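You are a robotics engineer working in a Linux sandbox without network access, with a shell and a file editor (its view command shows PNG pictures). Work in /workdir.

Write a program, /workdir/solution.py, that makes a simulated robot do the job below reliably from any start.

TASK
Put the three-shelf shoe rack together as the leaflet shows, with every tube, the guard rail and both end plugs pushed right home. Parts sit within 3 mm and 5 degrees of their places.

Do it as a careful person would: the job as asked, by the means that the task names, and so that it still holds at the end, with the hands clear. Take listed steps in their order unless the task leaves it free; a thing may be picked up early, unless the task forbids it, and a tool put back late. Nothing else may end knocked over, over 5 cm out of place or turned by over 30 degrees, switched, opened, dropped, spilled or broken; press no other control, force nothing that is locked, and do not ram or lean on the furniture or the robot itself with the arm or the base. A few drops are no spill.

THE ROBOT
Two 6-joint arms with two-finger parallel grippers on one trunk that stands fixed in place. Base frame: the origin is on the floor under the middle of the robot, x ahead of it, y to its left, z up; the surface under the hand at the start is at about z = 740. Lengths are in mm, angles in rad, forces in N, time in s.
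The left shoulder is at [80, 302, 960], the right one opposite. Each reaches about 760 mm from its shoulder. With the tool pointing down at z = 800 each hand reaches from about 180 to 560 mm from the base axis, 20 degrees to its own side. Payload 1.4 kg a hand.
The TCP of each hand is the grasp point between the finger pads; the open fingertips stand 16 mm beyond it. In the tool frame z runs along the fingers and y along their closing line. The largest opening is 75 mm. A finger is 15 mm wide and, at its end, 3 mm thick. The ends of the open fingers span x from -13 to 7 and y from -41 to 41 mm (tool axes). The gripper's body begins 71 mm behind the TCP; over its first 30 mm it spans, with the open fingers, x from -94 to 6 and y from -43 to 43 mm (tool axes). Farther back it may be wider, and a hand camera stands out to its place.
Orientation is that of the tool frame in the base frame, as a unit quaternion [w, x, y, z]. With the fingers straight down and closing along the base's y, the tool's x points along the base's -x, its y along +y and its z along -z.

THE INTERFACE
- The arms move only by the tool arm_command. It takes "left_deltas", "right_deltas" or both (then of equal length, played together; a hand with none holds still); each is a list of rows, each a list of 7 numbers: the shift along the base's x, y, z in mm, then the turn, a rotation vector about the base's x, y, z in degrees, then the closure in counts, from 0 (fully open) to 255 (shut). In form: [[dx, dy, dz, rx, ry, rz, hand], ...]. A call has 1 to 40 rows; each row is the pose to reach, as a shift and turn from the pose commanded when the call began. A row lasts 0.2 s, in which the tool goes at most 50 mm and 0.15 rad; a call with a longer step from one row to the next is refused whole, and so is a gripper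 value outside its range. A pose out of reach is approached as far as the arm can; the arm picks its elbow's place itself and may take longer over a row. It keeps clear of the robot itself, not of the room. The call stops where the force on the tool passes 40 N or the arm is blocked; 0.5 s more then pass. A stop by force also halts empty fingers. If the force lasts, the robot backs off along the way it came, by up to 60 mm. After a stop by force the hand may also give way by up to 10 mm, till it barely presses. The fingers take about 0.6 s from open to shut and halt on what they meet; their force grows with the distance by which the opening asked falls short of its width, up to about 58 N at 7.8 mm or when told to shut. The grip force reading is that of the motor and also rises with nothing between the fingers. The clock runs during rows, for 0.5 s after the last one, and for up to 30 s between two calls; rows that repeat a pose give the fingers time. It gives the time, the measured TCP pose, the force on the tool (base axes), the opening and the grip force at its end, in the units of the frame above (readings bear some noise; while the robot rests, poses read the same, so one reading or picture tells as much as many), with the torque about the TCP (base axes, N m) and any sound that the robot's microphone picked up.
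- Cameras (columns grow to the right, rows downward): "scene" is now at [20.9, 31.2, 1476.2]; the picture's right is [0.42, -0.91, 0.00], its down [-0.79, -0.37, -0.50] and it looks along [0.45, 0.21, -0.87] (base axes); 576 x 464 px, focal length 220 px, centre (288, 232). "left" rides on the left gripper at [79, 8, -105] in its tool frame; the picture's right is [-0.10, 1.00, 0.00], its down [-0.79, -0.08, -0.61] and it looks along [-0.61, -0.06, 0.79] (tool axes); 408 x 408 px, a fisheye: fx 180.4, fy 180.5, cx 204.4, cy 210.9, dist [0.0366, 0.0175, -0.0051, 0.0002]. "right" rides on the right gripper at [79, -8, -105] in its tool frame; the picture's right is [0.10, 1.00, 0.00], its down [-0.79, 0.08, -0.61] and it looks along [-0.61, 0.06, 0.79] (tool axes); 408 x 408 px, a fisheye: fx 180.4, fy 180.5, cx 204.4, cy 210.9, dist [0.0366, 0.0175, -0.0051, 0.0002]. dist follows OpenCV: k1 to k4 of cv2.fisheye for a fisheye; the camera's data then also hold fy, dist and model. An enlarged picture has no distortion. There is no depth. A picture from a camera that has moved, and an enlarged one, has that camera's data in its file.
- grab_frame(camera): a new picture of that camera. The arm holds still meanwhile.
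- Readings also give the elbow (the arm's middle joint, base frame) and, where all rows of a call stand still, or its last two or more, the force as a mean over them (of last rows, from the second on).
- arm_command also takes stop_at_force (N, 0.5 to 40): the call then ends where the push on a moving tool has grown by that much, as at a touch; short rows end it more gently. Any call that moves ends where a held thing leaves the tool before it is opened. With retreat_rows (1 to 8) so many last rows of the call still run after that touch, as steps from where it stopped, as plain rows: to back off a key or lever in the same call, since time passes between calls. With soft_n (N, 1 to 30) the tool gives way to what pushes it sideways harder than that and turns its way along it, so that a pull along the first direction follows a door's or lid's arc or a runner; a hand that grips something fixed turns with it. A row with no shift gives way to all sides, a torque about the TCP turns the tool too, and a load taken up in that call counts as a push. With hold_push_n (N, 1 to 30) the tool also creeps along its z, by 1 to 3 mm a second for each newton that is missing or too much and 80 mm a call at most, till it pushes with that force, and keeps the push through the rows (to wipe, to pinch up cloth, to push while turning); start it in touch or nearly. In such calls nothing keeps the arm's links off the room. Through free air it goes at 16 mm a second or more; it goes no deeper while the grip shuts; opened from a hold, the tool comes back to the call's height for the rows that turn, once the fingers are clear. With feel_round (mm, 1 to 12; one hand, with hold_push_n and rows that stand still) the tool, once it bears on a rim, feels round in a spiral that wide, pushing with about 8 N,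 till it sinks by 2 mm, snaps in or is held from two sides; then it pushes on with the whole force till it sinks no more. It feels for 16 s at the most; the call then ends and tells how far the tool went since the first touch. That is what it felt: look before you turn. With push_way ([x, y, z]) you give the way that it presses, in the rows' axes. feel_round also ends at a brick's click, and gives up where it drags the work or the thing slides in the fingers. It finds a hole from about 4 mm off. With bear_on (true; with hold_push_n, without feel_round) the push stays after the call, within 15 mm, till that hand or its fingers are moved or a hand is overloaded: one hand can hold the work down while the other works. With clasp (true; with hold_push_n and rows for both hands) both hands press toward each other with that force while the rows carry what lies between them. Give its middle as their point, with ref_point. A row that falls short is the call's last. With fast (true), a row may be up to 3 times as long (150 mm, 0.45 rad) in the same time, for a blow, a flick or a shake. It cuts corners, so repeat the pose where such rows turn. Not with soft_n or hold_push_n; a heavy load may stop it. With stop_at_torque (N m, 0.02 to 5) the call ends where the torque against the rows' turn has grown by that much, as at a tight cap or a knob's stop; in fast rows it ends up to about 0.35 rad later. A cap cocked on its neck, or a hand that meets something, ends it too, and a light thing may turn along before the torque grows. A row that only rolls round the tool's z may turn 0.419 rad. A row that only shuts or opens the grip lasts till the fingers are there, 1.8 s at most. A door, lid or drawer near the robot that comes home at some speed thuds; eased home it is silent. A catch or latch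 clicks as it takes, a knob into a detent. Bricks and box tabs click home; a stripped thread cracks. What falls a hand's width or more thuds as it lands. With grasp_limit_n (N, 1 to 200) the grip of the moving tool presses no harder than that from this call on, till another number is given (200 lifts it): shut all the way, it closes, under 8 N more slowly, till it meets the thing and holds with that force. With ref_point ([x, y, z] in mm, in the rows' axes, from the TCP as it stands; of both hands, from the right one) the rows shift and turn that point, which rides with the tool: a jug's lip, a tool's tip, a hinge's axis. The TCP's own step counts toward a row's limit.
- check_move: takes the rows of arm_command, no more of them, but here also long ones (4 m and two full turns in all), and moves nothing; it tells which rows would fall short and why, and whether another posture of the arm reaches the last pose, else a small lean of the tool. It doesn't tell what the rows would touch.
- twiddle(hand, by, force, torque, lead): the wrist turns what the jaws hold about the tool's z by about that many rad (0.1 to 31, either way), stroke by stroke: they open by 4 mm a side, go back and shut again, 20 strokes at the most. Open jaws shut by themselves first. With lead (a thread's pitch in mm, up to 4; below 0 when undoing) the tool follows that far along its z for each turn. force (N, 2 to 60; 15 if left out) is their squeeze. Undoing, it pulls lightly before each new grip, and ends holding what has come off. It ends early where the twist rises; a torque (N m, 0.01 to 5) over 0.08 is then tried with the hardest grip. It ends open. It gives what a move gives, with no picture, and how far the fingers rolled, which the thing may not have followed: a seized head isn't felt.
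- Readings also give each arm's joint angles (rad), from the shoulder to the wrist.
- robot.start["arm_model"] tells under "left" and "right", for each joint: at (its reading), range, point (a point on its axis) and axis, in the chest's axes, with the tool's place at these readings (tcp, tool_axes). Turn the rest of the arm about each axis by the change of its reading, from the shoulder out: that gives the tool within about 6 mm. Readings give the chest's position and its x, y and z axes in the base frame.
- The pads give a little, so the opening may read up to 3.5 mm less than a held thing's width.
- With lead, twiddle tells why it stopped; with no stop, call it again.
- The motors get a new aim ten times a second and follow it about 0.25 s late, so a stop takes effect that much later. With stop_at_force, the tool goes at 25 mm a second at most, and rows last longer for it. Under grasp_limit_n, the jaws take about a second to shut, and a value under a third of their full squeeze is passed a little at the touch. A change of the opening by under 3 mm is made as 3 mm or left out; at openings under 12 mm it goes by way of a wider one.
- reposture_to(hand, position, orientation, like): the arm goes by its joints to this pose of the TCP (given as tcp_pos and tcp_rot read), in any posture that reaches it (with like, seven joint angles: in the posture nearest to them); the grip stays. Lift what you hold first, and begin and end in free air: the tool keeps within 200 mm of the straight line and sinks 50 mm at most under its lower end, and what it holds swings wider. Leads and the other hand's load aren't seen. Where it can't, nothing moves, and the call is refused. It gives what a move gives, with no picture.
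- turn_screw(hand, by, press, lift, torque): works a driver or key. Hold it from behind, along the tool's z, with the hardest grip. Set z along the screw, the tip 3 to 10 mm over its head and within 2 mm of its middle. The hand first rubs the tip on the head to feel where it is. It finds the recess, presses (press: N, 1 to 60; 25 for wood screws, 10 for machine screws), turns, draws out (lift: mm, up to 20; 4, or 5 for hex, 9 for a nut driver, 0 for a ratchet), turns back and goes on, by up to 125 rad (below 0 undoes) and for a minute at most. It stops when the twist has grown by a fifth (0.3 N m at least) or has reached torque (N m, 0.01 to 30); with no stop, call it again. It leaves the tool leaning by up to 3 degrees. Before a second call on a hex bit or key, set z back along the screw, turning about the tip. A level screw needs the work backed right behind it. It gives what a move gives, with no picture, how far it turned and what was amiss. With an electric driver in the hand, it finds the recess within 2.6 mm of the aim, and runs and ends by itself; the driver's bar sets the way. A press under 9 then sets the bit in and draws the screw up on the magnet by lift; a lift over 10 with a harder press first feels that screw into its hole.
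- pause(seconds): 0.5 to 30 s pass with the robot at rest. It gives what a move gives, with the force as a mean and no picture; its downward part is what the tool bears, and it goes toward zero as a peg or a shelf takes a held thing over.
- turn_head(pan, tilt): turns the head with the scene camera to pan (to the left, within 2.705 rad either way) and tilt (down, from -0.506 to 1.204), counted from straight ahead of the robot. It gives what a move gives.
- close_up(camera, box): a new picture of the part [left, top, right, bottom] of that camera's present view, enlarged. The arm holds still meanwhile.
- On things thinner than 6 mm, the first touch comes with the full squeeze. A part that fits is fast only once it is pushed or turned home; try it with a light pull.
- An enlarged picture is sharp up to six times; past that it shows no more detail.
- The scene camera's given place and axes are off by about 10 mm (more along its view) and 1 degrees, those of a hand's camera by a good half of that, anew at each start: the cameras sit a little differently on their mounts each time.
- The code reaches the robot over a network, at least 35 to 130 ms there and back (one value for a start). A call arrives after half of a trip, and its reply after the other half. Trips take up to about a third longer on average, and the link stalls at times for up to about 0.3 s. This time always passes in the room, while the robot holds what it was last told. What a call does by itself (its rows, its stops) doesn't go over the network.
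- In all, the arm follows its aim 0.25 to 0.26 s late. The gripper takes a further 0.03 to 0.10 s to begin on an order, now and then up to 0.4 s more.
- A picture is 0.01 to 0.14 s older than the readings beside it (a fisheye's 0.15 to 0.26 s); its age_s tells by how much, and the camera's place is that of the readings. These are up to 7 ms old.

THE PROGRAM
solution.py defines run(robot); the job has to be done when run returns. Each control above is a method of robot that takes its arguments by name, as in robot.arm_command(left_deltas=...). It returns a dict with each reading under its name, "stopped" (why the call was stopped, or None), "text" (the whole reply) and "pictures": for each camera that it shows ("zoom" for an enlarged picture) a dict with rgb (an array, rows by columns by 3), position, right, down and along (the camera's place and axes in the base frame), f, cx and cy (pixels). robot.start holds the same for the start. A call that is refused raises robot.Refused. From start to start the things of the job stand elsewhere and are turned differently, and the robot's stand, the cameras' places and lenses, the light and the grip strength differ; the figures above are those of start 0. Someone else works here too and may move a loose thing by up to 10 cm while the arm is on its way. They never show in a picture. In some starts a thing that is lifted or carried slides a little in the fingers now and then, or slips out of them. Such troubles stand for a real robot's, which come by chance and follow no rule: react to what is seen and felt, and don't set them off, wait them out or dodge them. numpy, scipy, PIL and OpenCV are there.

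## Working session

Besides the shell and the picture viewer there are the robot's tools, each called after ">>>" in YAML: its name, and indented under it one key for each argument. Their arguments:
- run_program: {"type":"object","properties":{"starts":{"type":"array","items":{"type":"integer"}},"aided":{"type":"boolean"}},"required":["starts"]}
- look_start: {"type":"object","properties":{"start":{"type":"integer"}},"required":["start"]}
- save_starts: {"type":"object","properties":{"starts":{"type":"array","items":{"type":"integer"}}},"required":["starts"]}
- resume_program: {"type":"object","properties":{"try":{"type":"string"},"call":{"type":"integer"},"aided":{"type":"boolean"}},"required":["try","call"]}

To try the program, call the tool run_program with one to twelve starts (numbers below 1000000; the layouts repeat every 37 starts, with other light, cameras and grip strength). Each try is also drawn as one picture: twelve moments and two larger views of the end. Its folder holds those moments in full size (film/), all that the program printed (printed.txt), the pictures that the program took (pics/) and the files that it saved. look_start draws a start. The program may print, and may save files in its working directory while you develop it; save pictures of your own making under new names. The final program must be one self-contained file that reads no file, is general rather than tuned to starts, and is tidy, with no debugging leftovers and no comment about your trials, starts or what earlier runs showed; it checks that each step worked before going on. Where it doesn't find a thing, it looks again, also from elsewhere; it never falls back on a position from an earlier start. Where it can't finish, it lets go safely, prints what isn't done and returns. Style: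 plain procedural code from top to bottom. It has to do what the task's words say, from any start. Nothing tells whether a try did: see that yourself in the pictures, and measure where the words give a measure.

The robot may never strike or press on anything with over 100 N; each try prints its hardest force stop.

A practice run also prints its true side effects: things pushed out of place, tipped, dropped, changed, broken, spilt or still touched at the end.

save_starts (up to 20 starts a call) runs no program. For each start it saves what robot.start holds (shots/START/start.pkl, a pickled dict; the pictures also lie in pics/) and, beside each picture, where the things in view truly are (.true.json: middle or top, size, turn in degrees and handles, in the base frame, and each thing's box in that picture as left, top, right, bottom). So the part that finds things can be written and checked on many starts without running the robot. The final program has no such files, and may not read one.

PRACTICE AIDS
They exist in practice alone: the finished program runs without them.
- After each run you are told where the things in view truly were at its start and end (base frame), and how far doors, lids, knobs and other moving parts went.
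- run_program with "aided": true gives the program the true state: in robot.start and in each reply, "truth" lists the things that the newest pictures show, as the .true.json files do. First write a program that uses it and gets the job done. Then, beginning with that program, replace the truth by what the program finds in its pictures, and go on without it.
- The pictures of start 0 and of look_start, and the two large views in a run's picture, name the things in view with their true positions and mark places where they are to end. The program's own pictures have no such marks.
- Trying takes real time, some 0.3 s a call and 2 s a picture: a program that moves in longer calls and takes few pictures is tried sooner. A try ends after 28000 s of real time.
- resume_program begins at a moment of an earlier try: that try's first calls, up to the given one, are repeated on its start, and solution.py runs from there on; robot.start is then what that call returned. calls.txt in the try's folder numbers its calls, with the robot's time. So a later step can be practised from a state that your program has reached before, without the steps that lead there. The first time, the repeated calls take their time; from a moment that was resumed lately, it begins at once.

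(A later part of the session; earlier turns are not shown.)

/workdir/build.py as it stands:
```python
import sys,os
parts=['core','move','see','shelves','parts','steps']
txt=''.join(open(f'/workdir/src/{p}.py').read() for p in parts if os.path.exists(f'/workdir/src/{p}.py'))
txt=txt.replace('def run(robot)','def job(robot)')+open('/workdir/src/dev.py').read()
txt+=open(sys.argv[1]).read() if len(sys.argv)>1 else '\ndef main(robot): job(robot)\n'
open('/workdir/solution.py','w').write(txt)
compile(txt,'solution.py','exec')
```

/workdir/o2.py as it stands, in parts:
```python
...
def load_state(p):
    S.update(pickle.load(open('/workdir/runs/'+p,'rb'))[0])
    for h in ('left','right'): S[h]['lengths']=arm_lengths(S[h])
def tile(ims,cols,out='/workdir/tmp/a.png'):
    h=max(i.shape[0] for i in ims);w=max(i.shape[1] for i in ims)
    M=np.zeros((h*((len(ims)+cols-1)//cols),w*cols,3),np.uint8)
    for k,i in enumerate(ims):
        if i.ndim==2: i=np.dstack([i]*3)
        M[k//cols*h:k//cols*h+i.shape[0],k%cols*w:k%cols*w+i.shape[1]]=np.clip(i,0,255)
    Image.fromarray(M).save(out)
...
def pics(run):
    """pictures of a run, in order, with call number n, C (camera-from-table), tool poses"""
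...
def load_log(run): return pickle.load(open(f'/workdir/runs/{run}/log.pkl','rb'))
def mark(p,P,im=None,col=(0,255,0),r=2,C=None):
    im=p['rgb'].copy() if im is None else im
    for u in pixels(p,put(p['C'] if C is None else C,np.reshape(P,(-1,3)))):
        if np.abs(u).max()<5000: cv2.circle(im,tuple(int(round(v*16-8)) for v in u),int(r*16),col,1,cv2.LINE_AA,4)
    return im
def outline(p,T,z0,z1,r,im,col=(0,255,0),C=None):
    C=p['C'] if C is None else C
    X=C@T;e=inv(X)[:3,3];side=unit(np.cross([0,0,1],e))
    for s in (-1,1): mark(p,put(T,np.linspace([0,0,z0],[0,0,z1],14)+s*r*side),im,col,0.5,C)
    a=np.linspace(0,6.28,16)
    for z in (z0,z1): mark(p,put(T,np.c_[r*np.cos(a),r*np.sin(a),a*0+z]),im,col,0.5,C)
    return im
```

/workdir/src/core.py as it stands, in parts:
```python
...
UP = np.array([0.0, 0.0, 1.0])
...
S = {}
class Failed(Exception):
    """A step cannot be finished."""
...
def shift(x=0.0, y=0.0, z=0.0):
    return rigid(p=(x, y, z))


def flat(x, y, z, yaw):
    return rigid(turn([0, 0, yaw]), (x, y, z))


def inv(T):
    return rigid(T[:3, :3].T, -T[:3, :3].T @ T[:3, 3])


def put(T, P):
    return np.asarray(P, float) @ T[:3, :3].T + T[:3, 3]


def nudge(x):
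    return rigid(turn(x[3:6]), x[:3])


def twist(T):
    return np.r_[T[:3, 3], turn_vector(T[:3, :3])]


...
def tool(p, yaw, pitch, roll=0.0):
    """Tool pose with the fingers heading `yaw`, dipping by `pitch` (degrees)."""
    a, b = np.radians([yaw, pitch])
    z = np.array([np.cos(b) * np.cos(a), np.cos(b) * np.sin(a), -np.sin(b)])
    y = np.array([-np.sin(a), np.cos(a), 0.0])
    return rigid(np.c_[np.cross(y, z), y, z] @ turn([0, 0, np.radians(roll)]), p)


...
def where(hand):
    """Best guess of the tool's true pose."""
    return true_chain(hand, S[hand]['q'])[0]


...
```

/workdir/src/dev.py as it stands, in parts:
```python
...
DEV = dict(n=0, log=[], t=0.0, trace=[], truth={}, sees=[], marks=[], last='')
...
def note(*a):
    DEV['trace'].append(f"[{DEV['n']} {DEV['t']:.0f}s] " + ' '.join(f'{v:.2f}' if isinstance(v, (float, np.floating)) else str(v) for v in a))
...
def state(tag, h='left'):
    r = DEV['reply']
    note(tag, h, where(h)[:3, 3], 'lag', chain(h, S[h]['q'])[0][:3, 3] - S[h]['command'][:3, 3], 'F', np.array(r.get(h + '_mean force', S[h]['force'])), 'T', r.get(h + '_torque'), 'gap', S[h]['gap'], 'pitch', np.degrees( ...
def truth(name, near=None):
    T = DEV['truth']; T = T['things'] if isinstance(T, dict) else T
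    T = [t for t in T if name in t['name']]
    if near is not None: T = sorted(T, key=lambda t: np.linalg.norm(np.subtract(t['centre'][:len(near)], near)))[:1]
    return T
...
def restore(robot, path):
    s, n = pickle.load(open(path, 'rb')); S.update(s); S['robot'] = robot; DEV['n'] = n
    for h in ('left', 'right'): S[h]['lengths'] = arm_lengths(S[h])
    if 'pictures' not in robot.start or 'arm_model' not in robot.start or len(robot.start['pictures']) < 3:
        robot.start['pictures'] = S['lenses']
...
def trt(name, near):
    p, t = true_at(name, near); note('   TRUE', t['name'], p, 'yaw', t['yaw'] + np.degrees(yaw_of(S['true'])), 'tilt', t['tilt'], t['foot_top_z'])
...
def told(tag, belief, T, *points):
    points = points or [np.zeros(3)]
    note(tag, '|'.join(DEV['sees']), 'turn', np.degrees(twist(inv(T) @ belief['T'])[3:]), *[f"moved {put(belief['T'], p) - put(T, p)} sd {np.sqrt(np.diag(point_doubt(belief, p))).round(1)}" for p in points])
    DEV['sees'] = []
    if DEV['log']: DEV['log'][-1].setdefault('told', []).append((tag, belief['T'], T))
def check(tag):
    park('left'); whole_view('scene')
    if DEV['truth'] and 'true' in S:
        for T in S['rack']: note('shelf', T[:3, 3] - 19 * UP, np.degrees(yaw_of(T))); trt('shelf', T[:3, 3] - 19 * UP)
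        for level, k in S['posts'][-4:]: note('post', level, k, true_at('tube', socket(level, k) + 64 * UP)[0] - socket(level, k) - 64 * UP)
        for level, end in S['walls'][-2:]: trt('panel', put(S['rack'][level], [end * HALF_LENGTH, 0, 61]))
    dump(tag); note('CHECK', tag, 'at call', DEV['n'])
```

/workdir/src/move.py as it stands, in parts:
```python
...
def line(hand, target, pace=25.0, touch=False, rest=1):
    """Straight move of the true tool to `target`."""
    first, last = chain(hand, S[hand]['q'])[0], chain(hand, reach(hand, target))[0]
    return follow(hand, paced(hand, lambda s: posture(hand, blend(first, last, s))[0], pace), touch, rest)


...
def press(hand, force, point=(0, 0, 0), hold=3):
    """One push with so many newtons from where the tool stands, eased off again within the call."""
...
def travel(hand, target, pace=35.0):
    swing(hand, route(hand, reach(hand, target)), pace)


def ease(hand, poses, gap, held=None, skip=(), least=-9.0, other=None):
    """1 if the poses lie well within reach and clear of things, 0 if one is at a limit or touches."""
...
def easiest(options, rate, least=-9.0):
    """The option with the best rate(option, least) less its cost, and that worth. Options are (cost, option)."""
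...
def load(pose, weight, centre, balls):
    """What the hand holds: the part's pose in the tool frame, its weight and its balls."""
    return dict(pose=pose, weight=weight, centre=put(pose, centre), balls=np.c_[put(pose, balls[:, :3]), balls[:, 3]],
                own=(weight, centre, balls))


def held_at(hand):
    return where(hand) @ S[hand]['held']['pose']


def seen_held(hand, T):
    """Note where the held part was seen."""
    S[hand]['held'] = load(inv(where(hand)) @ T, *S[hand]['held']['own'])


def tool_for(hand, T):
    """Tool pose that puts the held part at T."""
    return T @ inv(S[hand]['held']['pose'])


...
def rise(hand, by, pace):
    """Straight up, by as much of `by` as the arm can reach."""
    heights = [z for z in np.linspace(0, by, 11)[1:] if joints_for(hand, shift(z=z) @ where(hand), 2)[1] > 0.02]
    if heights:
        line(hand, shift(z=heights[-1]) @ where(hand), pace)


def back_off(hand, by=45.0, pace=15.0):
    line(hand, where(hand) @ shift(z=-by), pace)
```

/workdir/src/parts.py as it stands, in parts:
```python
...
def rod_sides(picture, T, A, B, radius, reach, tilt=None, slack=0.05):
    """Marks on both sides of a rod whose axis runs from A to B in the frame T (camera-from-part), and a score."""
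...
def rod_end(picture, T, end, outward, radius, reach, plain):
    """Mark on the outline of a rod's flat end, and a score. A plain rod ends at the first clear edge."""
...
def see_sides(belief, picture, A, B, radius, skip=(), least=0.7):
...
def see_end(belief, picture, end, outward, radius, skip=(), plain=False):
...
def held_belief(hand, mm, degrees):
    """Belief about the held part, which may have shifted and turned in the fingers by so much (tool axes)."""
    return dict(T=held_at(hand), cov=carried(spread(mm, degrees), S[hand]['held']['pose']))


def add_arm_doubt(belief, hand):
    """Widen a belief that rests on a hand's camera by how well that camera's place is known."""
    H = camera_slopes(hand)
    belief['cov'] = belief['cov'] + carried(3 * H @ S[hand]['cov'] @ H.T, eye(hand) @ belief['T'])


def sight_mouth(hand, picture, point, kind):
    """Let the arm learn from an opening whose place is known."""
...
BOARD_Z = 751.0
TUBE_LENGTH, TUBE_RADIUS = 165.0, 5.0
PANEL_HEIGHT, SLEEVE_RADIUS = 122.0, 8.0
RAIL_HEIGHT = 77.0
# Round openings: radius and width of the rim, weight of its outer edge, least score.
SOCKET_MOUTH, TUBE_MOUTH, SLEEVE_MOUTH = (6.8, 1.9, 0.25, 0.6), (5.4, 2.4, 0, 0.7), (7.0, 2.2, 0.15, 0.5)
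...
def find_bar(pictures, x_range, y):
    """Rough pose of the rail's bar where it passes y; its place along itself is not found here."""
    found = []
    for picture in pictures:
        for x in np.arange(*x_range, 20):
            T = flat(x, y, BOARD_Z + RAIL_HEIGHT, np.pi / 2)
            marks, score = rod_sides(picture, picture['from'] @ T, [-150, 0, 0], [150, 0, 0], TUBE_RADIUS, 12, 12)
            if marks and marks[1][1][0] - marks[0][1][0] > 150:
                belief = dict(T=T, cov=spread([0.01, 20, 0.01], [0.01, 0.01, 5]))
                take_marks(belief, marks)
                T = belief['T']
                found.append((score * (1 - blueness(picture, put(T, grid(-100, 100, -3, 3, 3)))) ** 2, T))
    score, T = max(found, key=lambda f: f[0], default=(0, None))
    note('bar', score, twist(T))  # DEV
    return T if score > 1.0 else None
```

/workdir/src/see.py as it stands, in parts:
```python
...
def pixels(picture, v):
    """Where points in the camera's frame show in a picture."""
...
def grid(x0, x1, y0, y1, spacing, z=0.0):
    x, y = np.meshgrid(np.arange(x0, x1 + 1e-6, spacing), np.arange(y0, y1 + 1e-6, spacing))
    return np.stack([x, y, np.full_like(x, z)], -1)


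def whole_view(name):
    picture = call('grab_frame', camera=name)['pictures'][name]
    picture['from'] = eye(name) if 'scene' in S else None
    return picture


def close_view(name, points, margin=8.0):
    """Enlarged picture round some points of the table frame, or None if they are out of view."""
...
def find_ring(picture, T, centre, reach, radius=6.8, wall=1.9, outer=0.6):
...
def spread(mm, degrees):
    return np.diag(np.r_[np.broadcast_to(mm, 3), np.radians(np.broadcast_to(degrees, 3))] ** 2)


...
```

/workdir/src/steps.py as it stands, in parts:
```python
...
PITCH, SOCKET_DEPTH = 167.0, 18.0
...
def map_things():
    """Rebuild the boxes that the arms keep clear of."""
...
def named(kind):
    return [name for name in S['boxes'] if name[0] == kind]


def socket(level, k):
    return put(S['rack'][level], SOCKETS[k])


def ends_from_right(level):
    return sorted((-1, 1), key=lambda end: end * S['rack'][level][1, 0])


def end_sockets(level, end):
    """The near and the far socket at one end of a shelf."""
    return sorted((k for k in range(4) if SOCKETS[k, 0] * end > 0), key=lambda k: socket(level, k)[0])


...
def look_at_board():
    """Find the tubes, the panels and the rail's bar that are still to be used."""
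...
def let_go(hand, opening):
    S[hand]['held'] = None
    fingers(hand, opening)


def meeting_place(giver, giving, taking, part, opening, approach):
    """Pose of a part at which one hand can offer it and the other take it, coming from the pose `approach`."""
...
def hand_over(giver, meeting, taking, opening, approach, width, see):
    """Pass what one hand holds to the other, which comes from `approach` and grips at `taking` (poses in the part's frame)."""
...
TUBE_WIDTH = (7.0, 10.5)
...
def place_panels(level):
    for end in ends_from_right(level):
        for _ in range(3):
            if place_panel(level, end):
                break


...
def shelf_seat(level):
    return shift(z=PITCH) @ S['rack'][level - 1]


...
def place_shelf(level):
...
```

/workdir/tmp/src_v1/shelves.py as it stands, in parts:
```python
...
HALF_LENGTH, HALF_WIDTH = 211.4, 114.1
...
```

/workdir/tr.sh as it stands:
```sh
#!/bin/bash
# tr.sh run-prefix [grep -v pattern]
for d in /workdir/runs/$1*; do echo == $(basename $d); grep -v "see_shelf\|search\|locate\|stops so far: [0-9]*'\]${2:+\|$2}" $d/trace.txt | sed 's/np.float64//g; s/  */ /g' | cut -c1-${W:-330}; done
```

View /workdir/tmp/a.png

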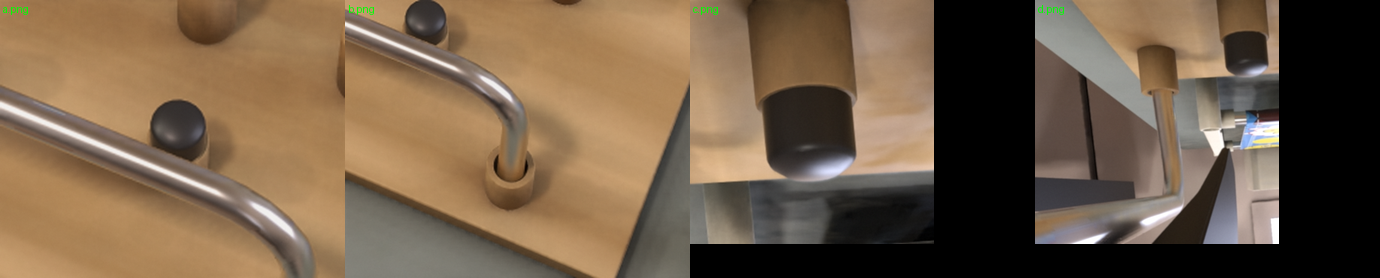

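```bash
cd /workdir && cat >> src/steps.py <<'EOF'


# ---------------------------------------------------------------- the guard rail

RAIL_LOAD = 0.6, np.array([0, 0, -10.0]), np.insert(np.vstack([np.linspace([-200, 0, 0], [200, 0, 0], 21),
                                                                grid(-HALF_LENGTH, HALF_LENGTH, -70, -10, 15).reshape(5, -1, 3)[:, [0, -1]].reshape(-1, 3)[:, [0, 2, 1]]]), 3, 8, axis=1)
RAIL_TIPS = np.array([[-HALF_LENGTH, 0, -RAIL_HEIGHT], [HALF_LENGTH, 0, -RAIL_HEIGHT]])


def see_rail(belief, lowest, skip):
    """Work the rail's bar, and its legs down to `lowest` under it, into a belief. Says how many legs were seen."""
    legs = 0
    for tip in RAIL_TIPS[::-1]:
        top = tip * [1, 1, 0]
        picture = close_view('scene', put(belief['T'], [top, tip, 0.5 * top]), 30)
        see_sides(belief, picture, 0.45 * top, 0.85 * top, TUBE_RADIUS, skip)
        leg = see_sides(belief, picture, top - 30 * UP, top - (lowest - 2) * UP, TUBE_RADIUS, skip)
        if leg and lowest == RAIL_HEIGHT:
            see_end(belief, picture, tip, -UP, TUBE_RADIUS, skip, plain=True)
        legs += leg
    return legs


def see_held_rail(hand):
    belief = held_belief(hand, 3, 1.5)
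    T = belief['T']  # DEV
    legs = see_rail(belief, RAIL_HEIGHT, named('rack'))
    told('held rail', belief, T, *RAIL_TIPS)  # DEV
    seen_held(hand, belief['T'])
    return legs


def rail_seat():
    """The rail's pose in the top shelf's far sockets, and these sockets from right to left."""
    ks = [end_sockets(2, end)[1] for end in ends_from_right(2)]
    right, left = (socket(2, k) for k in ks)
    return flat(*(right + left) / 2 + (RAIL_HEIGHT - SOCKET_DEPTH) * UP, np.arctan2(*(left - right)[1::-1])), ks


def see_rail_over(mouths):
    """Measure the held rail against its sockets: the right leg with the hand's camera, both with the scene camera."""
    T, skip = held_at('left'), named('rack')
    near = close_view('left', [mouths[0], put(T, RAIL_TIPS[0] * [1, 1, 0]), put(T, RAIL_TIPS[0] * [0.6, 1, 0])], 14)
    sight_mouth('left', near, mouths[0], SOCKET_MOUTH)
    belief = held_belief('left', 2, [1, 1, 0.5])
    T = belief['T']  # DEV
    see_sides(belief, near, RAIL_TIPS[0] + 2 * UP, RAIL_TIPS[0] + 45 * UP, TUBE_RADIUS, skip)
    see_end(belief, near, RAIL_TIPS[0], -UP, TUBE_RADIUS, skip, plain=True)
    add_arm_doubt(belief, 'left')
    legs = see_rail(belief, RAIL_HEIGHT, skip)
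    told('rail over', belief, T, *RAIL_TIPS)  # DEV
    seen_held('left', belief['T'])
    return legs


def insert_rail():
    seat, ks = rail_seat()
    mouths = np.array([socket(2, k) for k in ks])
    above = shift(z=SOCKET_DEPTH + 8) @ seat
    for _ in range(4):
        for _ in range(4):
            see_rail_over(mouths)
            misses = put(held_at('left'), RAIL_TIPS) - put(above, RAIL_TIPS)
            note('rail misses', misses.ravel())  # DEV
            if np.abs(misses[:, :2]).max() < 1.3 and np.abs(misses[:, 2]).max() < 3:
                break
            line('left', tool_for('left', above), min(8, 0.5 + np.abs(misses).max() / 3))
        line('left', tool_for('left', shift(z=4) @ seat), 2.5, touch=True)
        depths = (mouths - put(held_at('left'), RAIL_TIPS))[:, 2]
        note('rail half', (put(held_at('left'), RAIL_TIPS) - mouths).ravel())  # DEV
        if depths.min() > 6:
            line('left', tool_for('left', shift(z=-8) @ seat), 4, touch=True)
            note('rail down', (put(held_at('left'), RAIL_TIPS) - mouths).ravel())  # DEV
            return True
        line('left', tool_for('left', shift(z=6) @ above), 5)
    return False


def place_rail():
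    for hand in ('left', 'right'):
        park(hand)
    see_rack()
    belief = dict(T=S['rail'], cov=spread([12, 3, 1], [1.5, 0.1, 1]))
    legs = see_rail(belief, RAIL_HEIGHT - 20, ['rail'])
    told('rail stands', belief, S['rail'])  # DEV
    T = S['rail'] = belief['T']
    map_things()
    seat = rail_seat()[0]
    hover = shift(z=SOCKET_DEPTH + 16) @ seat
    grips = [(abs(pitch - 10) / 300 + beyond / 100, tool(np.zeros(3), -90, pitch, 90) @ shift(z=-beyond)) for pitch in (0, 5, 10, 15) for beyond in (0, 5)]
    taking, worth = easiest(grips, lambda G, least: ease('left', [hover @ G, seat @ G], 26, least=least))
    picks = [(along / 600 + abs(pitch - 60) / 300, tool([-along, 0, 0], 0, pitch)) for along in range(110, 171, 15) for pitch in range(40, 91, 10)]
    giving, w2 = easiest(picks, lambda G, least: ease('right', [T @ G, shift(z=100) @ T @ G], 26, skip=['rail'], least=least))
    note('rail grips', twist(taking), worth, giving[:3, 3], np.degrees(np.arcsin(-giving[2, 2])), w2)  # DEV
    approach = taking @ shift(z=-45)
    meeting = meeting_place('right', giving, taking, RAIL_LOAD, 26, approach)
    if not grip('right', T @ giving, 26, 40, TUBE_WIDTH):
        return False
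    S['right']['held'] = load(inv(where('right')) @ T, *RAIL_LOAD)
    S['rail'] = None
    map_things()
    line('right', tool_for('right', shift(z=35) @ T), 8)
    rise('right', 70, 20)
    hand_over('right', meeting, taking, 26, approach, TUBE_WIDTH, see_held_rail)
    travel('left', tool_for('left', hover), 25)
    if not insert_rail():
        raise Failed('the rail does not go into its sockets')
    line('left', shift(z=0.5) @ where('left'), 5, touch=True)
    let_go('left', 26)
    S['rail'] = seat
    map_things()
    back_off('left')
    return True
EOF
cat > tmp/f9.py <<'EOF'
exec(open('/workdir/o2.py').read())
import time
def grip(*a): return False
def see_rack(): return 0
def see_rail(*a): return 0
def park(h): pass
for dx,dr in ((0,0),(-50,-50),(-100,-88),(-150,-138)):
    load_state('037_start7/base.pkl')
    S['loose']=[]
    S['rail']=shift(x=dx)@S['rail']; S['rack']=[shift(x=dr,y=40*(dx<-60))@T for T in S['rack']]; S['board']=np.array(S['board'])+[dx,dx,0,0]
    S['work']=np.array(S['work'])+[dx,dx,0,0]
    S['tubes']=[];S['panels']=[];S['posts']=[(l,k) for l in (0,1) for k in range(4)];S['walls']=[(l,e) for l in (0,1) for e in (-1,1)]
    S['rack'].append(shelf_seat(1)); S['rack'].append(shelf_seat(2)); map_things()
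    t=time.time(); DEV['trace']=[]
    try: place_rail()
    except Failed as e: print(e)
    print('layout',dx,round(time.time()-t,1),*DEV['trace'][1:],sep='\n')
EOF
python3 tmp/f9.py
cat > e24.py <<'EOF'
def main(robot):
    restore(robot, '/workdir/runs/037_start1/tubes1.pkl')
    place_panels(1); check('panels1')
    place_shelf(2); check('shelf2')
    place_rail(); check('rail'); note(truth('rail'))
    look_at_board()
EOF
python3 build.py e24.py
```

```text
layout
0
0.1
[0 0s] rail grips [0.   0.   0.   1.75 0.   0.  ] 1.00 [-125.    0.    0.] 50.00 0.76
[0 0s] meeting [ 360.  -20. 1020.] -10.00 0.96
layout
-50
0.1
[0 0s] rail grips [0.   0.   0.   1.75 0.   0.  ] 1.00 [-140.    0.    0.] 60.00 0.77
[0 0s] meeting [ 360.  -20. 1020.] -10.00 0.96
layout
-100
0.1
[0 0s] rail grips [0.   0.   0.   1.75 0.   0.  ] 1.00 [-110.    0.    0.] 60.00 0.82
[0 0s] meeting [ 320.  -20. 1020.] 5.00 0.94
layout
-150
0.2
[0 0s] rail grips [0.   0.   0.   1.75 0.   0.  ] 1.00 [-110.    0.    0.] 60.00 -2.34
[0 0s] meeting [ 320.  -20. 1020.] 5.00 0.94
```

>>> resume_program:
  try: "037_start1"
  call: 340
  aided: true

```text
start 1: the program ran to its end; ended at 796 s after 145 calls; force stops 0; side effects: none; picture: runs/038_start1/film.png
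truly, at the start (base frame, mm): printed rack shelf middle [595.0, 340.0, 759.0], turned -90.0 degrees; printed rack shelf middle [500.0, 750.0, 759.0], turned 0.0 degrees; printed rack shelf middle [500.0, -70.0, 759.0], turned 0.0 degrees; upright rack tube middle [359.0, 294.0, 833.0], turned -90.0 degrees; upright rack tube middle [359.0, 243.0, 833.0], turned -90.0 degrees; upright rack tube middle [359.0, 191.0, 833.0], turned -90.0 degrees; upright rack tube middle [359.0, 138.0, 833.0], turned -90.0 degrees; upright rack tube middle [415.0, 294.0, 833.0], turned -90.0 degrees; upright rack tube middle [415.0, 242.0, 833.0], turned -90.0 degrees; upright rack tube middle [415.0, 191.0, 833.0], turned -90.0 degrees; upright rack tube middle [415.0, 138.0, 833.0], turned -90.0 degrees; stiff rack panel middle [309.0, 465.0, 812.0], turned -90.0 degrees; stiff rack panel middle [346.0, 465.0, 812.0], turned -90.0 degrees; stiff rack panel middle [383.0, 465.0, 812.0], turned -90.0 degrees; stiff rack panel middle [420.0, 465.0, 812.0], turned -90.0 degrees; rack end plug middle [309.0, 260.0, 766.0], turned -90.0 degrees
truly, at the end (base frame, mm): printed rack shelf middle [572.0, 290.0, 759.0], turned -91.0 degrees; printed rack shelf middle [572.0, 289.0, 926.0], turned -91.0 degrees; printed rack shelf middle [573.0, 289.0, 1093.0], turned -91.0 degrees; upright rack tube middle [682.0, 76.0, 842.0], turned -121.0 degrees; upright rack tube middle [690.0, 499.0, 842.0], turned -74.0 degrees; upright rack tube middle [455.0, 80.0, 1009.0], turned -100.0 degrees; upright rack tube middle [682.0, 75.0, 1009.0], turned -113.0 degrees; upright rack tube middle [454.0, 80.0, 842.0], turned -104.0 degrees; upright rack tube middle [462.0, 503.0, 842.0], turned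 2.0 degrees; upright rack tube middle [691.0, 498.0, 1009.0], turned -53.0 degrees; upright rack tube middle [463.0, 503.0, 1009.0], turned -65.0 degrees; stiff rack panel middle [576.0, 501.0, 839.0], turned 179.0 degrees; stiff rack panel middle [577.0, 501.0, 1006.0], turned 179.0 degrees; stiff rack panel middle [569.0, 78.0, 1006.0], turned 179.0 degrees; stiff rack panel middle [568.0, 78.0, 839.0], turned 179.0 degrees; rack end plug middle [309.0, 260.0, 766.0], turned -90.0 degrees
```

```bash
cd /workdir && W=300 ./tr.sh 038 'there\|File\|\^\|post \|standing' | tail -52
```

```text
[404 641s] held shelf [ 1.18 3.22 -2.5 0.04 0.3 0.17]
[404 641s] tight route [6, 0] 32 59 1036 [17.59 49.01]
[407 651s] held shelf [-1.65 3.56 -1.87 0.31 0.13 0.86]
[411 666s] taking [-0.55 0.85 -1.7 ]
[415 674s] tight route [0, 0, 0, 0] 44 262 1576 [31.99 30.63]
[418 689s] held shelf [ 1.58 -0.76 0.36 0.16 0.15 0.03]
[418 689s] shelf misses [-1.23 -1.23 -2.05 -2.05 -1.73 -2.18 -1.72 -2.17 22.89 23.31 21.77 22.19]
[420 692s] held shelf [-0.47 0.17 -0.29 -0.14 -0.06 -0.02]
[420 692s] shelf misses [ 0.49 0.49 1.73 1.74 0.84 1.51 0.84 1.51 0.34 1.39 -0.48 0.57]
[422 693s] held shelf [-0.24 -0.25 -0.08 0.11 0.2 0.04]
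[422 693s] shelf misses [-0.09 -0.09 -1.27 -1.28 0.02 -0.62 0.03 -0.61 -1.34 -1.56 -0.11 -0.32]
[424 696s] held shelf [-0.76 0.5 -0.24 -0.13 -0.12 0.07]
[424 696s] shelf half [0.28 0.28 0.29 0.29 0.77 0.78 0.77 0.78 8.98 9.05 8.1 8.18]
[426 699s] held shelf [-0.19 0.11 1.83 0.08 -0.29 -0.01]
[426 699s] shelf down [-1.68 -1.68 0.17 0.17 -0.44 0.56 -0.45 0.55 -0.77 0.42 -0.45 0.75]
[429 704s] shelf sits [-0.98 -0.98 0.15 0.15 -0.3 0.3 -0.31 0.3 -0.32 -0.88 -0.1 -0.66]
[431 708s] shelf [563.5 301.64 758.99] -90.33
[431 708s] TRUE printed rack shelf [563.62 301.73 759. ] yaw -90.09 tilt 0 [740.0, 778.0]
[431 708s] shelf [563.5 301.64 925.99] -90.33
[431 708s] TRUE printed rack shelf [563.62 301.73 926. ] yaw -90.09 tilt 0 [907.0, 945.0]
[431 708s] shelf [ 563.5 301.64 1092.99] -90.33
[431 708s] TRUE printed rack shelf [ 563.62 301.73 1093. ] yaw -90.09 tilt 0 [1074.0, 1112.0]
[431 708s] TRUE stiff rack panel [ 564. 89.7 1006. ] yaw 179.91 tilt 0 [945.0, 1067.0]
[431 708s] TRUE stiff rack panel [ 564.24 513.76 1006. ] yaw 179.91 tilt 0 [945.0, 1067.0]
[431 708s] CHECK shelf2 at call 431
[434 708s] rail stands scene sides 1.6 s8|scene sides 1.9 s3|scene sides 1.5 s1|scene sides 1.5 s2 turn [1.42 0.03 0.11] moved [ 0.59 -1.87 -0.74] sd [0.3 0.3 0.9]
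[434 708s] rail grips [0. 0. 0. 1.75 0. 0. ] 1.00 [-140. 0. 0.] 60.00 0.77
[434 708s] meeting [ 360. -20. 1020.] -10.00 0.96
[447 734s] held rail scene sides 2.0 s6|scene sides 2.1 s6|scene end 3.6 s0|scene sides 1.1 s20|scene sides 2.3 s2|scene end 2.9 s0 turn [ 1.27 -0.68 0.18] moved [-1.86 2.25 -0.08] sd [0.4 0.8 1.2] moved [-3.17 2.44 4.93] sd [0.4 0.8 1.2]
[453 751s] taking [-0.11 -0.11 1.72]
[461 771s] rail over sight 0.13 [1.33 1.64 0. ]|left sides 0.7 s- NO|left end 1.0 s- NO|scene sides 2.5 s3|scene sides 1.9 s2|scene end 3.1 s29 NO|scene sides 2.6 s1|scene sides 1.8 s23 NO turn [0.35 0.1 0.54] moved [ 0.82 0.68 -2.84] sd [1.7 3.8 1.5] moved [-3.17 0.69 -3.53] sd [1.7 2.4 1.2]
[461 771s] rail misses [-0.19 -0.66 9.47 -2.31 -0.68 4.99]
[465 773s] rail over sight 0.13 [3.24 1.89 0. ]|left sides 0.7 s- NO|left end 1.0 s- NO|scene sides 2.5 s3|scene sides 1.9 s2|scene end 3.1 s28 NO|scene sides 2.6 s1|scene sides 2.0 s1|scene end 3.6 s7 turn [-0.42 -0.03 0.21] moved [ 3.27 1.16 -1.48] sd [0.3 2.7 1.2] moved [ 1.73 1.16 -1.25] sd [0.3
[465 773s] rail misses [3.12 1.58 0.03 0.36 1.58 1.13]
[469 775s] rail over sight 0.13 [2.12 1.02 0. ]|left sides 0.6 s- NO|left end 1.0 s2|scene sides 2.5 s3|scene sides 1.9 s4|scene end 3.0 s44 NO|scene sides 2.5 s3|scene sides 1.8 s2|scene end 2.6 s3 turn [-0.18 -0.02 0.12] moved [ 0.79 0.9 -0.36] sd [0.3 2.4 1.2] moved [-0.09 0.91 -0.19] sd [0.3 0.5
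[469 775s] rail misses [ 2.49 0.53 -3.33 1.97 0.53 -3.34]
[473 777s] rail over sight 0.13 [-1.95 0.83 0. ]|left sides 0.7 s- NO|left end 1.0 s- NO|scene sides 2.5 s1|scene sides 1.9 s3|scene end 3.1 s12|scene sides 2.5 s1|scene sides 1.8 s2|scene end 3.5 s1 turn [-0.44 -0.16 0.4 ] moved [ 3.39 0.61 -0.9 ] sd [0.3 2.2 1.1] moved [0.4 0.61 0.25] sd [0.3 0.5 
[473 777s] rail misses [ 3.12 0.7 0.69 -0.35 0.69 0.48]
[475 782s] rail half [ 1.02 -1.32 -6.4 1.54 -1.32 -7.67]
[476 784s] rail down [ 3.31 -0.56 -7.07 3.92 -0.57 -9.72]
[481 795s] shelf [562.56 301.36 758.99] -90.21
[481 795s] TRUE printed rack shelf [563.62 301.73 759. ] yaw -90.09 tilt 0 [740.0, 778.0]
[481 795s] shelf [562.56 301.36 925.99] -90.21
[481 795s] TRUE printed rack shelf [563.64 300.73 926. ] yaw -90.09 tilt 0 [907.0, 945.0]
[481 795s] shelf [ 562.56 301.36 1092.99] -90.21
[481 795s] TRUE printed rack shelf [ 564.63 300.74 1093. ] yaw -90.09 tilt 0 [1074.0, 1112.0]
[481 795s] TRUE stiff rack panel [ 564. 89.7 1006. ] yaw 179.91 tilt 0 [945.0, 1067.0]
[481 795s] TRUE stiff rack panel [ 565.26 512.78 1006. ] yaw 179.91 tilt 0 [945.0, 1067.0]
[481 795s] CHECK rail at call 481
[481 795s] []
[485 795s] tubes [0.93 0.91]
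[485 795s] panels []
```

View /workdir/runs/038_start1/film.png

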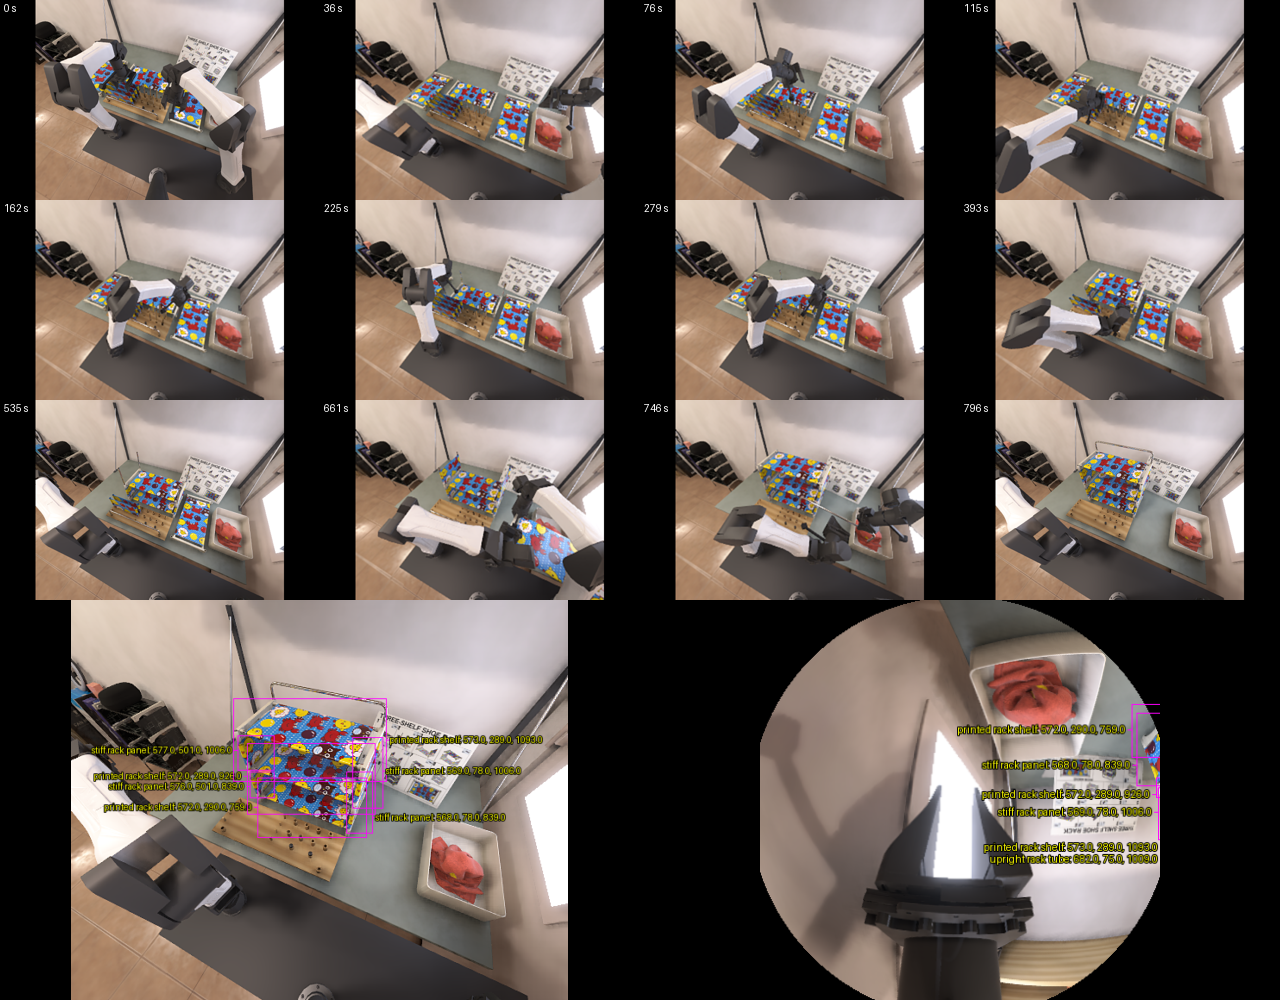

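```bash
cd /workdir && cat > tmp/v1.py <<'EOF'
exec(open('/workdir/o2.py').read())
run=sys.argv[1]; ns=[int(a) for a in sys.argv[4:]]; cols=int(sys.argv[2]); size=int(sys.argv[3])
ims=[]
for p in pics(run):
    if p['n'] in ns:
        s=size/max(p['rgb'].shape[:2]); im=cv2.resize(p['rgb'],None,fx=s,fy=s,interpolation=cv2.INTER_AREA)
        cv2.putText(im,str(p['n']),(3,14),0,0.5,(0,255,0),1); ims.append(im)
tile(ims,cols)
EOF
python3 tmp/v1.py 038_start1 4 340 470 471 472 473 479 480 481 482 483 484 485
```

```text
(no output)
```

View /workdir/tmp/a.png

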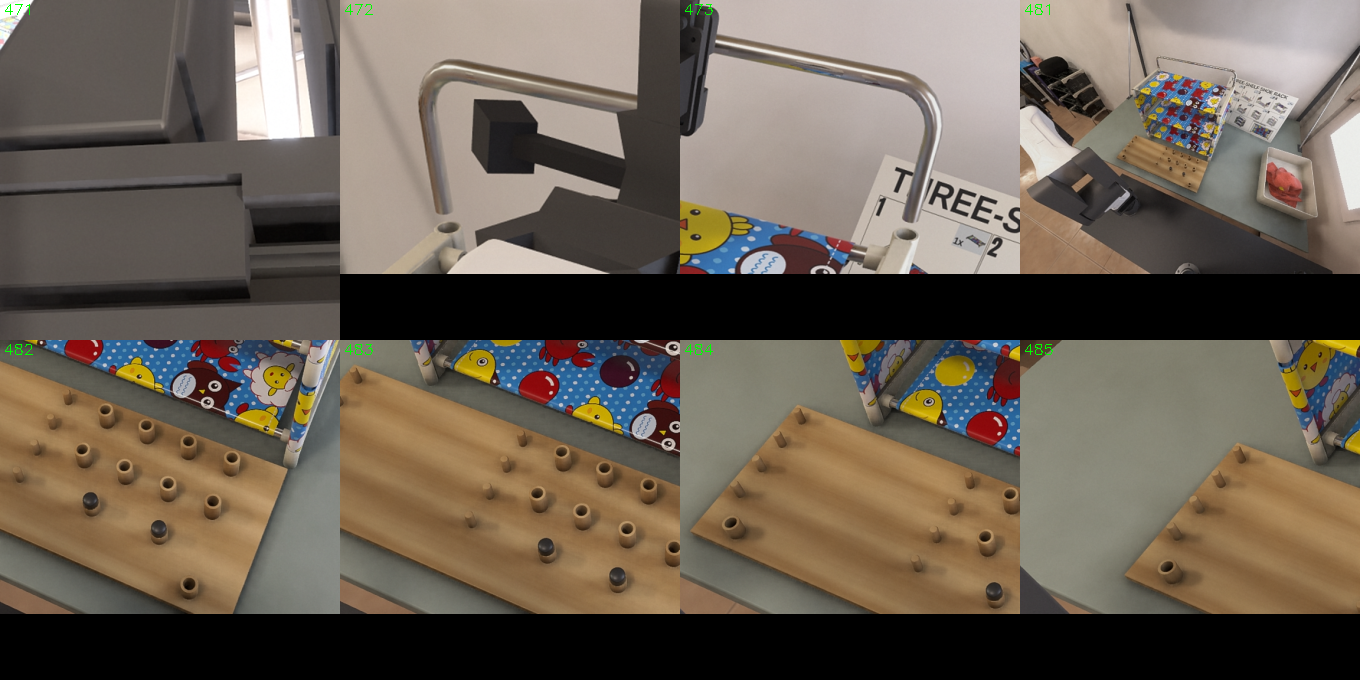

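```bash
cd /workdir && cat > tmp/v2.py <<'EOF'
exec(open('/workdir/o2.py').read())
load_state('038_start1/shelf2.pkl')
P={p['n']:p for p in pics('038_start1')}; L={e['n']:e for e in load_log('038_start1')}
seat,ks=rail_seat()
ims=[]
T=L[473]['told'][0][1]
for n,tip,k in ((472,RAIL_TIPS[1],ks[1]),(473,RAIL_TIPS[0],ks[0])):
    p=P[n]; im=p['rgb'].copy()
    outline(p,T@shift(*tip),0,50,5,im); outline(p,shift(*socket(2,k)),0,-0.1,7.8,im,(255,0,0))
    mark(p,put(T,np.linspace(tip*[.4,1,0],tip*[1,1,0],20)+5*UP),im,r=0.5)
    u=pixels(p,put(p['C']@T,tip+25*UP)).astype(int); ims.append(cv2.resize(im[max(u[1]-200,0):u[1]+150,max(u[0]-150,0):u[0]+110],None,fx=1.7,fy=1.7,interpolation=cv2.INTER_CUBIC))
tile(ims,2)
# fit leg spacing etc. from all held pictures
for ns in ((446,447),(460,461),(464,465),(468,469),(472,473),(433,434)):
    T=L[ns[1]]['told'][0][1]; M=[]
    for n,tip in zip(ns,RAIL_TIPS[::-1]):
        p=P[n];top=tip*[1,1,0];X=p['C']@T; low=75 if ns[0]>440 else 55
        M+=[(m,0) for m in rod_sides(p,X,0.55*top,0.85*top,5,3,2)[0]]+[(m,1) for m in rod_sides(p,X,top-30*UP,top-low*UP,5,4,2)[0]]
        if low>60: M+=[(m,1) for m in rod_end(p,X,tip,-UP,5,4,True)[0]]
    def res(x):
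        out=[]
        for (p,pt,seen,nrm),leg in M:
            pt=pt+leg*np.array([np.sign(pt[0])*(x[6]+x[7]*(-pt[2]-77)/77),0,-x[8]*(pt[2]<-76)])
            out.append((pixels(p,put(p['C']@T@nudge(x[:6]),pt))-seen)@nrm)
        return np.r_[np.array(out)/0.2,x[:3]/[5,1.5,1.5],x[3:6]/0.05,x[6:]/10]
    from scipy.optimize import least_squares
    r=least_squares(res,np.zeros(9),x_scale=[1,1,1,.01,.01,.01,1,1,1]); sd=np.sqrt(np.diag(np.linalg.inv(r.jac.T@r.jac)))
    print(ns,'half+',r.x[6:],'sd',sd[6:],'pose',r.x[:3],np.degrees(r.x[3:6]),'cost',round(r.cost,1))
EOF
python3 tmp/v2.py
```

```text
(446, 447) half+ [-0.14  0.34 -1.21] sd [1.68 1.68 4.13] pose [-0.62  0.73 -0.72] [-0.36 -0.32  0.12] cost 333.3
(460, 461) half+ [-0.04 -0.07 -1.88] sd [0.66 0.37 0.46] pose [ 1.61 -1.68 -0.75] [ 0.36  0.1  -0.24] cost 25.2
(464, 465) half+ [ 1.    0.01 -1.76] sd [0.66 0.37 0.47] pose [ 1.05 -0.87 -0.4 ] [ 0.92  0.27 -0.67] cost 5.9
(468, 469) half+ [ 0.55  0.05 -1.44] sd [0.65 0.37 0.49] pose [ 1.3  -1.63 -0.84] [ 0.79  0.13 -0.41] cost 30.2
(472, 473) half+ [ 1.33 -0.   -1.6 ] sd [0.67 0.37 0.46] pose [ 1.36 -0.81 -0.42] [ 1.53  0.47 -1.03] cost 6.1
(433, 434) half+ [-0.03 -0.19  0.  ] sd [ 1.3   1.31 10.  ] pose [-0.15 -0.31 -0.97] [ 1.74  0.62 -0.21] cost 8.6
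```

View /workdir/tmp/a.png

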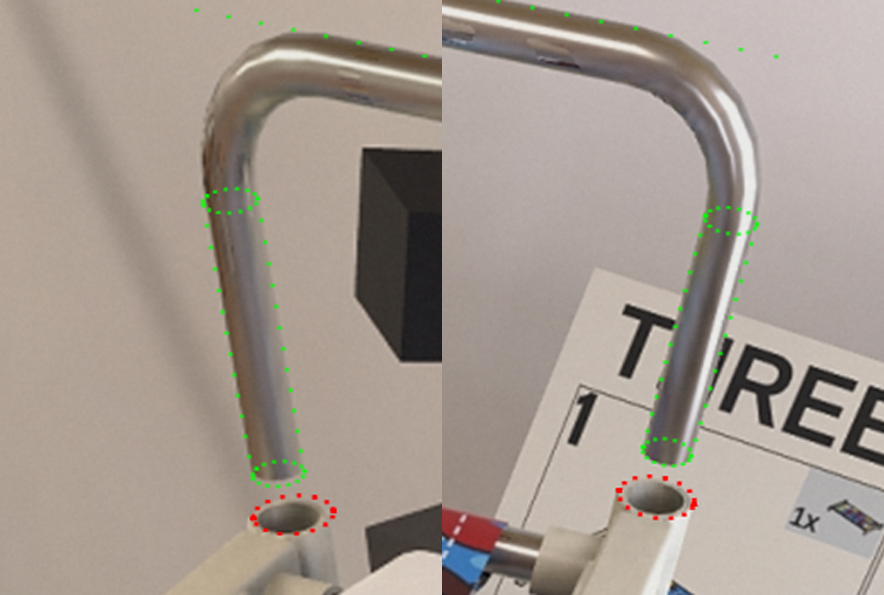

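```bash
cd /workdir && python3 - <<'EOF'
def sub(f,a,b,n=1):
    s=open(f).read(); assert s.count(a)>=1,(f,a); open(f,'w').write(s.replace(a,b) if n==0 else s.replace(a,b,n))
st='src/steps.py'
sub('src/parts.py','RAIL_HEIGHT = 77.0','RAIL_HEIGHT = 75.5')
sub('src/parts.py','T = flat(x, y, BOARD_Z + RAIL_HEIGHT, np.pi / 2)','T = flat(x, y, BOARD_Z + RAIL_HEIGHT + 2, np.pi / 2)')
s=open(st).read()
i=s.index("def see_rail("); j=s.index("def place_rail")
s=s[:i]+'''def see_rail(belief, lowest, skip):
    """Work the rail's bar, and its legs down to `lowest` under it, into a belief. Gives the picture of each leg that was seen."""
    pictures = [None, None]
    for n in (1, 0):
        tip, top = RAIL_TIPS[n], RAIL_TIPS[n] * [1, 1, 0]
        picture = close_view('scene', put(belief['T'], [top, tip - 15 * UP, 0.5 * top]), 25)
        see_sides(belief, picture, 0.45 * top, 0.85 * top, TUBE_RADIUS, skip)
        if see_sides(belief, picture, top - 30 * UP, top - (lowest - 2) * UP, TUBE_RADIUS, skip):
            pictures[n] = picture
            if lowest == RAIL_HEIGHT:
                see_end(belief, picture, tip, -UP, TUBE_RADIUS, skip, plain=True)
    return pictures


def see_held_rail(hand, lowest=RAIL_HEIGHT):
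    belief = held_belief(hand, 2.5, 1.5)
    T = belief['T']  # DEV
    pictures = see_rail(belief, lowest, named('rack'))
    told('held rail', belief, T, *RAIL_TIPS)  # DEV
    seen_held(hand, belief['T'])
    return pictures


def far_sockets():
    return np.array([socket(2, end_sockets(2, end)[1]) for end in ends_from_right(2)])


def rail_seat(mouths):
    return flat(*mouths.mean(0) + (RAIL_HEIGHT - SOCKET_DEPTH) * UP, np.arctan2(*(mouths[1] - mouths[0])[1::-1]))


def insert_rail():
    mouths = far_sockets()
    for _ in range(4):
        for _ in range(5):
            for mouth, picture in zip(mouths, see_held_rail('left')):
                seen, score = find_ring(picture, picture['from'], mouth, 5, *SOCKET_MOUTH[:3]) if picture else (mouth, 0)
                note('  mouth', seen - mouth, score)  # DEV
                mouth[:] = seen if score > SOCKET_MOUTH[3] else mouth
            seat = rail_seat(mouths)
            above = shift(z=SOCKET_DEPTH + 8) @ seat
            misses = put(held_at('left'), RAIL_TIPS) - put(above, RAIL_TIPS)
            note('rail misses', misses.ravel())  # DEV
            if np.abs(misses[:, :2]).max() < 1.5 and np.abs(misses[:, 2]).max() < 3.5:
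                break
            line('left', tool_for('left', above), min(8, 0.5 + np.abs(misses).max() / 3))
        line('left', tool_for('left', shift(z=4) @ seat), 2.5, touch=True)
        depths = (mouths - put(held_at('left'), RAIL_TIPS))[:, 2]
        note('rail half', (put(held_at('left'), RAIL_TIPS) - mouths).ravel())  # DEV
        if depths.min() > 3:
            line('left', tool_for('left', shift(z=-8) @ seat), 4, touch=True)
            for f in (3, 6, 9, 12):  # DEV
                see_held_rail('left', 55); note(f, 'rail down', (put(held_at('left'), RAIL_TIPS) - mouths).ravel()); state('   '); close_view('scene', put(seat, RAIL_TIPS), 80); trt('rail', seat[:3, 3])  # DEV
                press('left', -f * UP)  # DEV
            see_held_rail('left', 55); note('rail down', (put(held_at('left'), RAIL_TIPS) - mouths).ravel())  # DEV
            return True
        line('left', tool_for('left', shift(z=6) @ above), 5)
    return False


'''+s[j:]
s=s.replace("seat = rail_seat()[0]","seat = rail_seat(far_sockets())").replace("    legs = see_rail(belief, RAIL_HEIGHT - 20, ['rail'])","    see_rail(belief, RAIL_HEIGHT - 20, ['rail'])")
open(st,'w').write(s)
EOF
cat > e24.py <<'EOF'
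def main(robot):
    restore(robot, '/workdir/runs/038_start1/shelf2.pkl')
    place_rail(); 
    whole_view('left'); note(truth('rail'))
    close_view('scene', put(S['rail'], RAIL_TIPS), 80); note(truth('rail'))
    check('rail'); note(truth('rail'))
    b = dict(T=S['rail'], cov=spread([1, 0.7, 6], [2, 1, 0.1])); see_rail(b, 55, named('rack') + ['rail']); told('seated', b, S['rail'], *RAIL_TIPS)
EOF
python3 build.py e24.py
```

```text
(no output)
```

>>> resume_program:
  try: "038_start1"
  call: 431
  aided: true

```text
start 1: the program ran to its end; ended at 805 s after 62 calls; force stops 0; side effects: none; picture: runs/039_start1/film.png
truly, at the start (base frame, mm): printed rack shelf middle [595.0, 340.0, 759.0], turned -90.0 degrees; printed rack shelf middle [500.0, 750.0, 759.0], turned 0.0 degrees; printed rack shelf middle [500.0, -70.0, 759.0], turned 0.0 degrees; upright rack tube middle [359.0, 294.0, 833.0], turned -90.0 degrees; upright rack tube middle [359.0, 243.0, 833.0], turned -90.0 degrees; upright rack tube middle [359.0, 191.0, 833.0], turned -90.0 degrees; upright rack tube middle [359.0, 138.0, 833.0], turned -90.0 degrees; upright rack tube middle [415.0, 294.0, 833.0], turned -90.0 degrees; upright rack tube middle [415.0, 242.0, 833.0], turned -90.0 degrees; upright rack tube middle [415.0, 191.0, 833.0], turned -90.0 degrees; upright rack tube middle [415.0, 138.0, 833.0], turned -90.0 degrees; stiff rack panel middle [309.0, 465.0, 812.0], turned -90.0 degrees; stiff rack panel middle [346.0, 465.0, 812.0], turned -90.0 degrees; stiff rack panel middle [383.0, 465.0, 812.0], turned -90.0 degrees; stiff rack panel middle [420.0, 465.0, 812.0], turned -90.0 degrees; rack end plug middle [309.0, 260.0, 766.0], turned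 -90.0 degrees
truly, at the end (base frame, mm): printed rack shelf middle [571.0, 290.0, 759.0], turned -91.0 degrees; printed rack shelf middle [571.0, 290.0, 926.0], turned -91.0 degrees; printed rack shelf middle [571.0, 291.0, 1093.0], turned -91.0 degrees; upright rack tube middle [681.0, 77.0, 1009.0], turned -113.0 degrees; stiff rack panel middle [576.0, 501.0, 839.0], turned 179.0 degrees; stiff rack panel middle [576.0, 502.0, 1006.0], turned 179.0 degrees; stiff rack panel middle [567.0, 79.0, 1006.0], turned 179.0 degrees; stiff rack panel middle [567.0, 78.0, 839.0], turned 179.0 degrees; bent guard rail middle [685.0, 289.0, 1134.0], turned -91.0 degrees; small red t-shirt middle [471.0, -315.0, 776.0], its own corners (two of the hem, then the upper outer ends) [[475.0, -394.0, 745.0], [467.0, -322.0, 745.0], [569.0, -266.0, 745.0], [394.0, -370.0, 745.0]], the middle of its top edge [494.0, -231.0, 749.0], 20% lying open; washing basket middle [480.0, -318.0, 785.0], turned 0.0 degrees; rack parts board middle [345.0, 340.0, 759.0], turned -90.0 degrees
```

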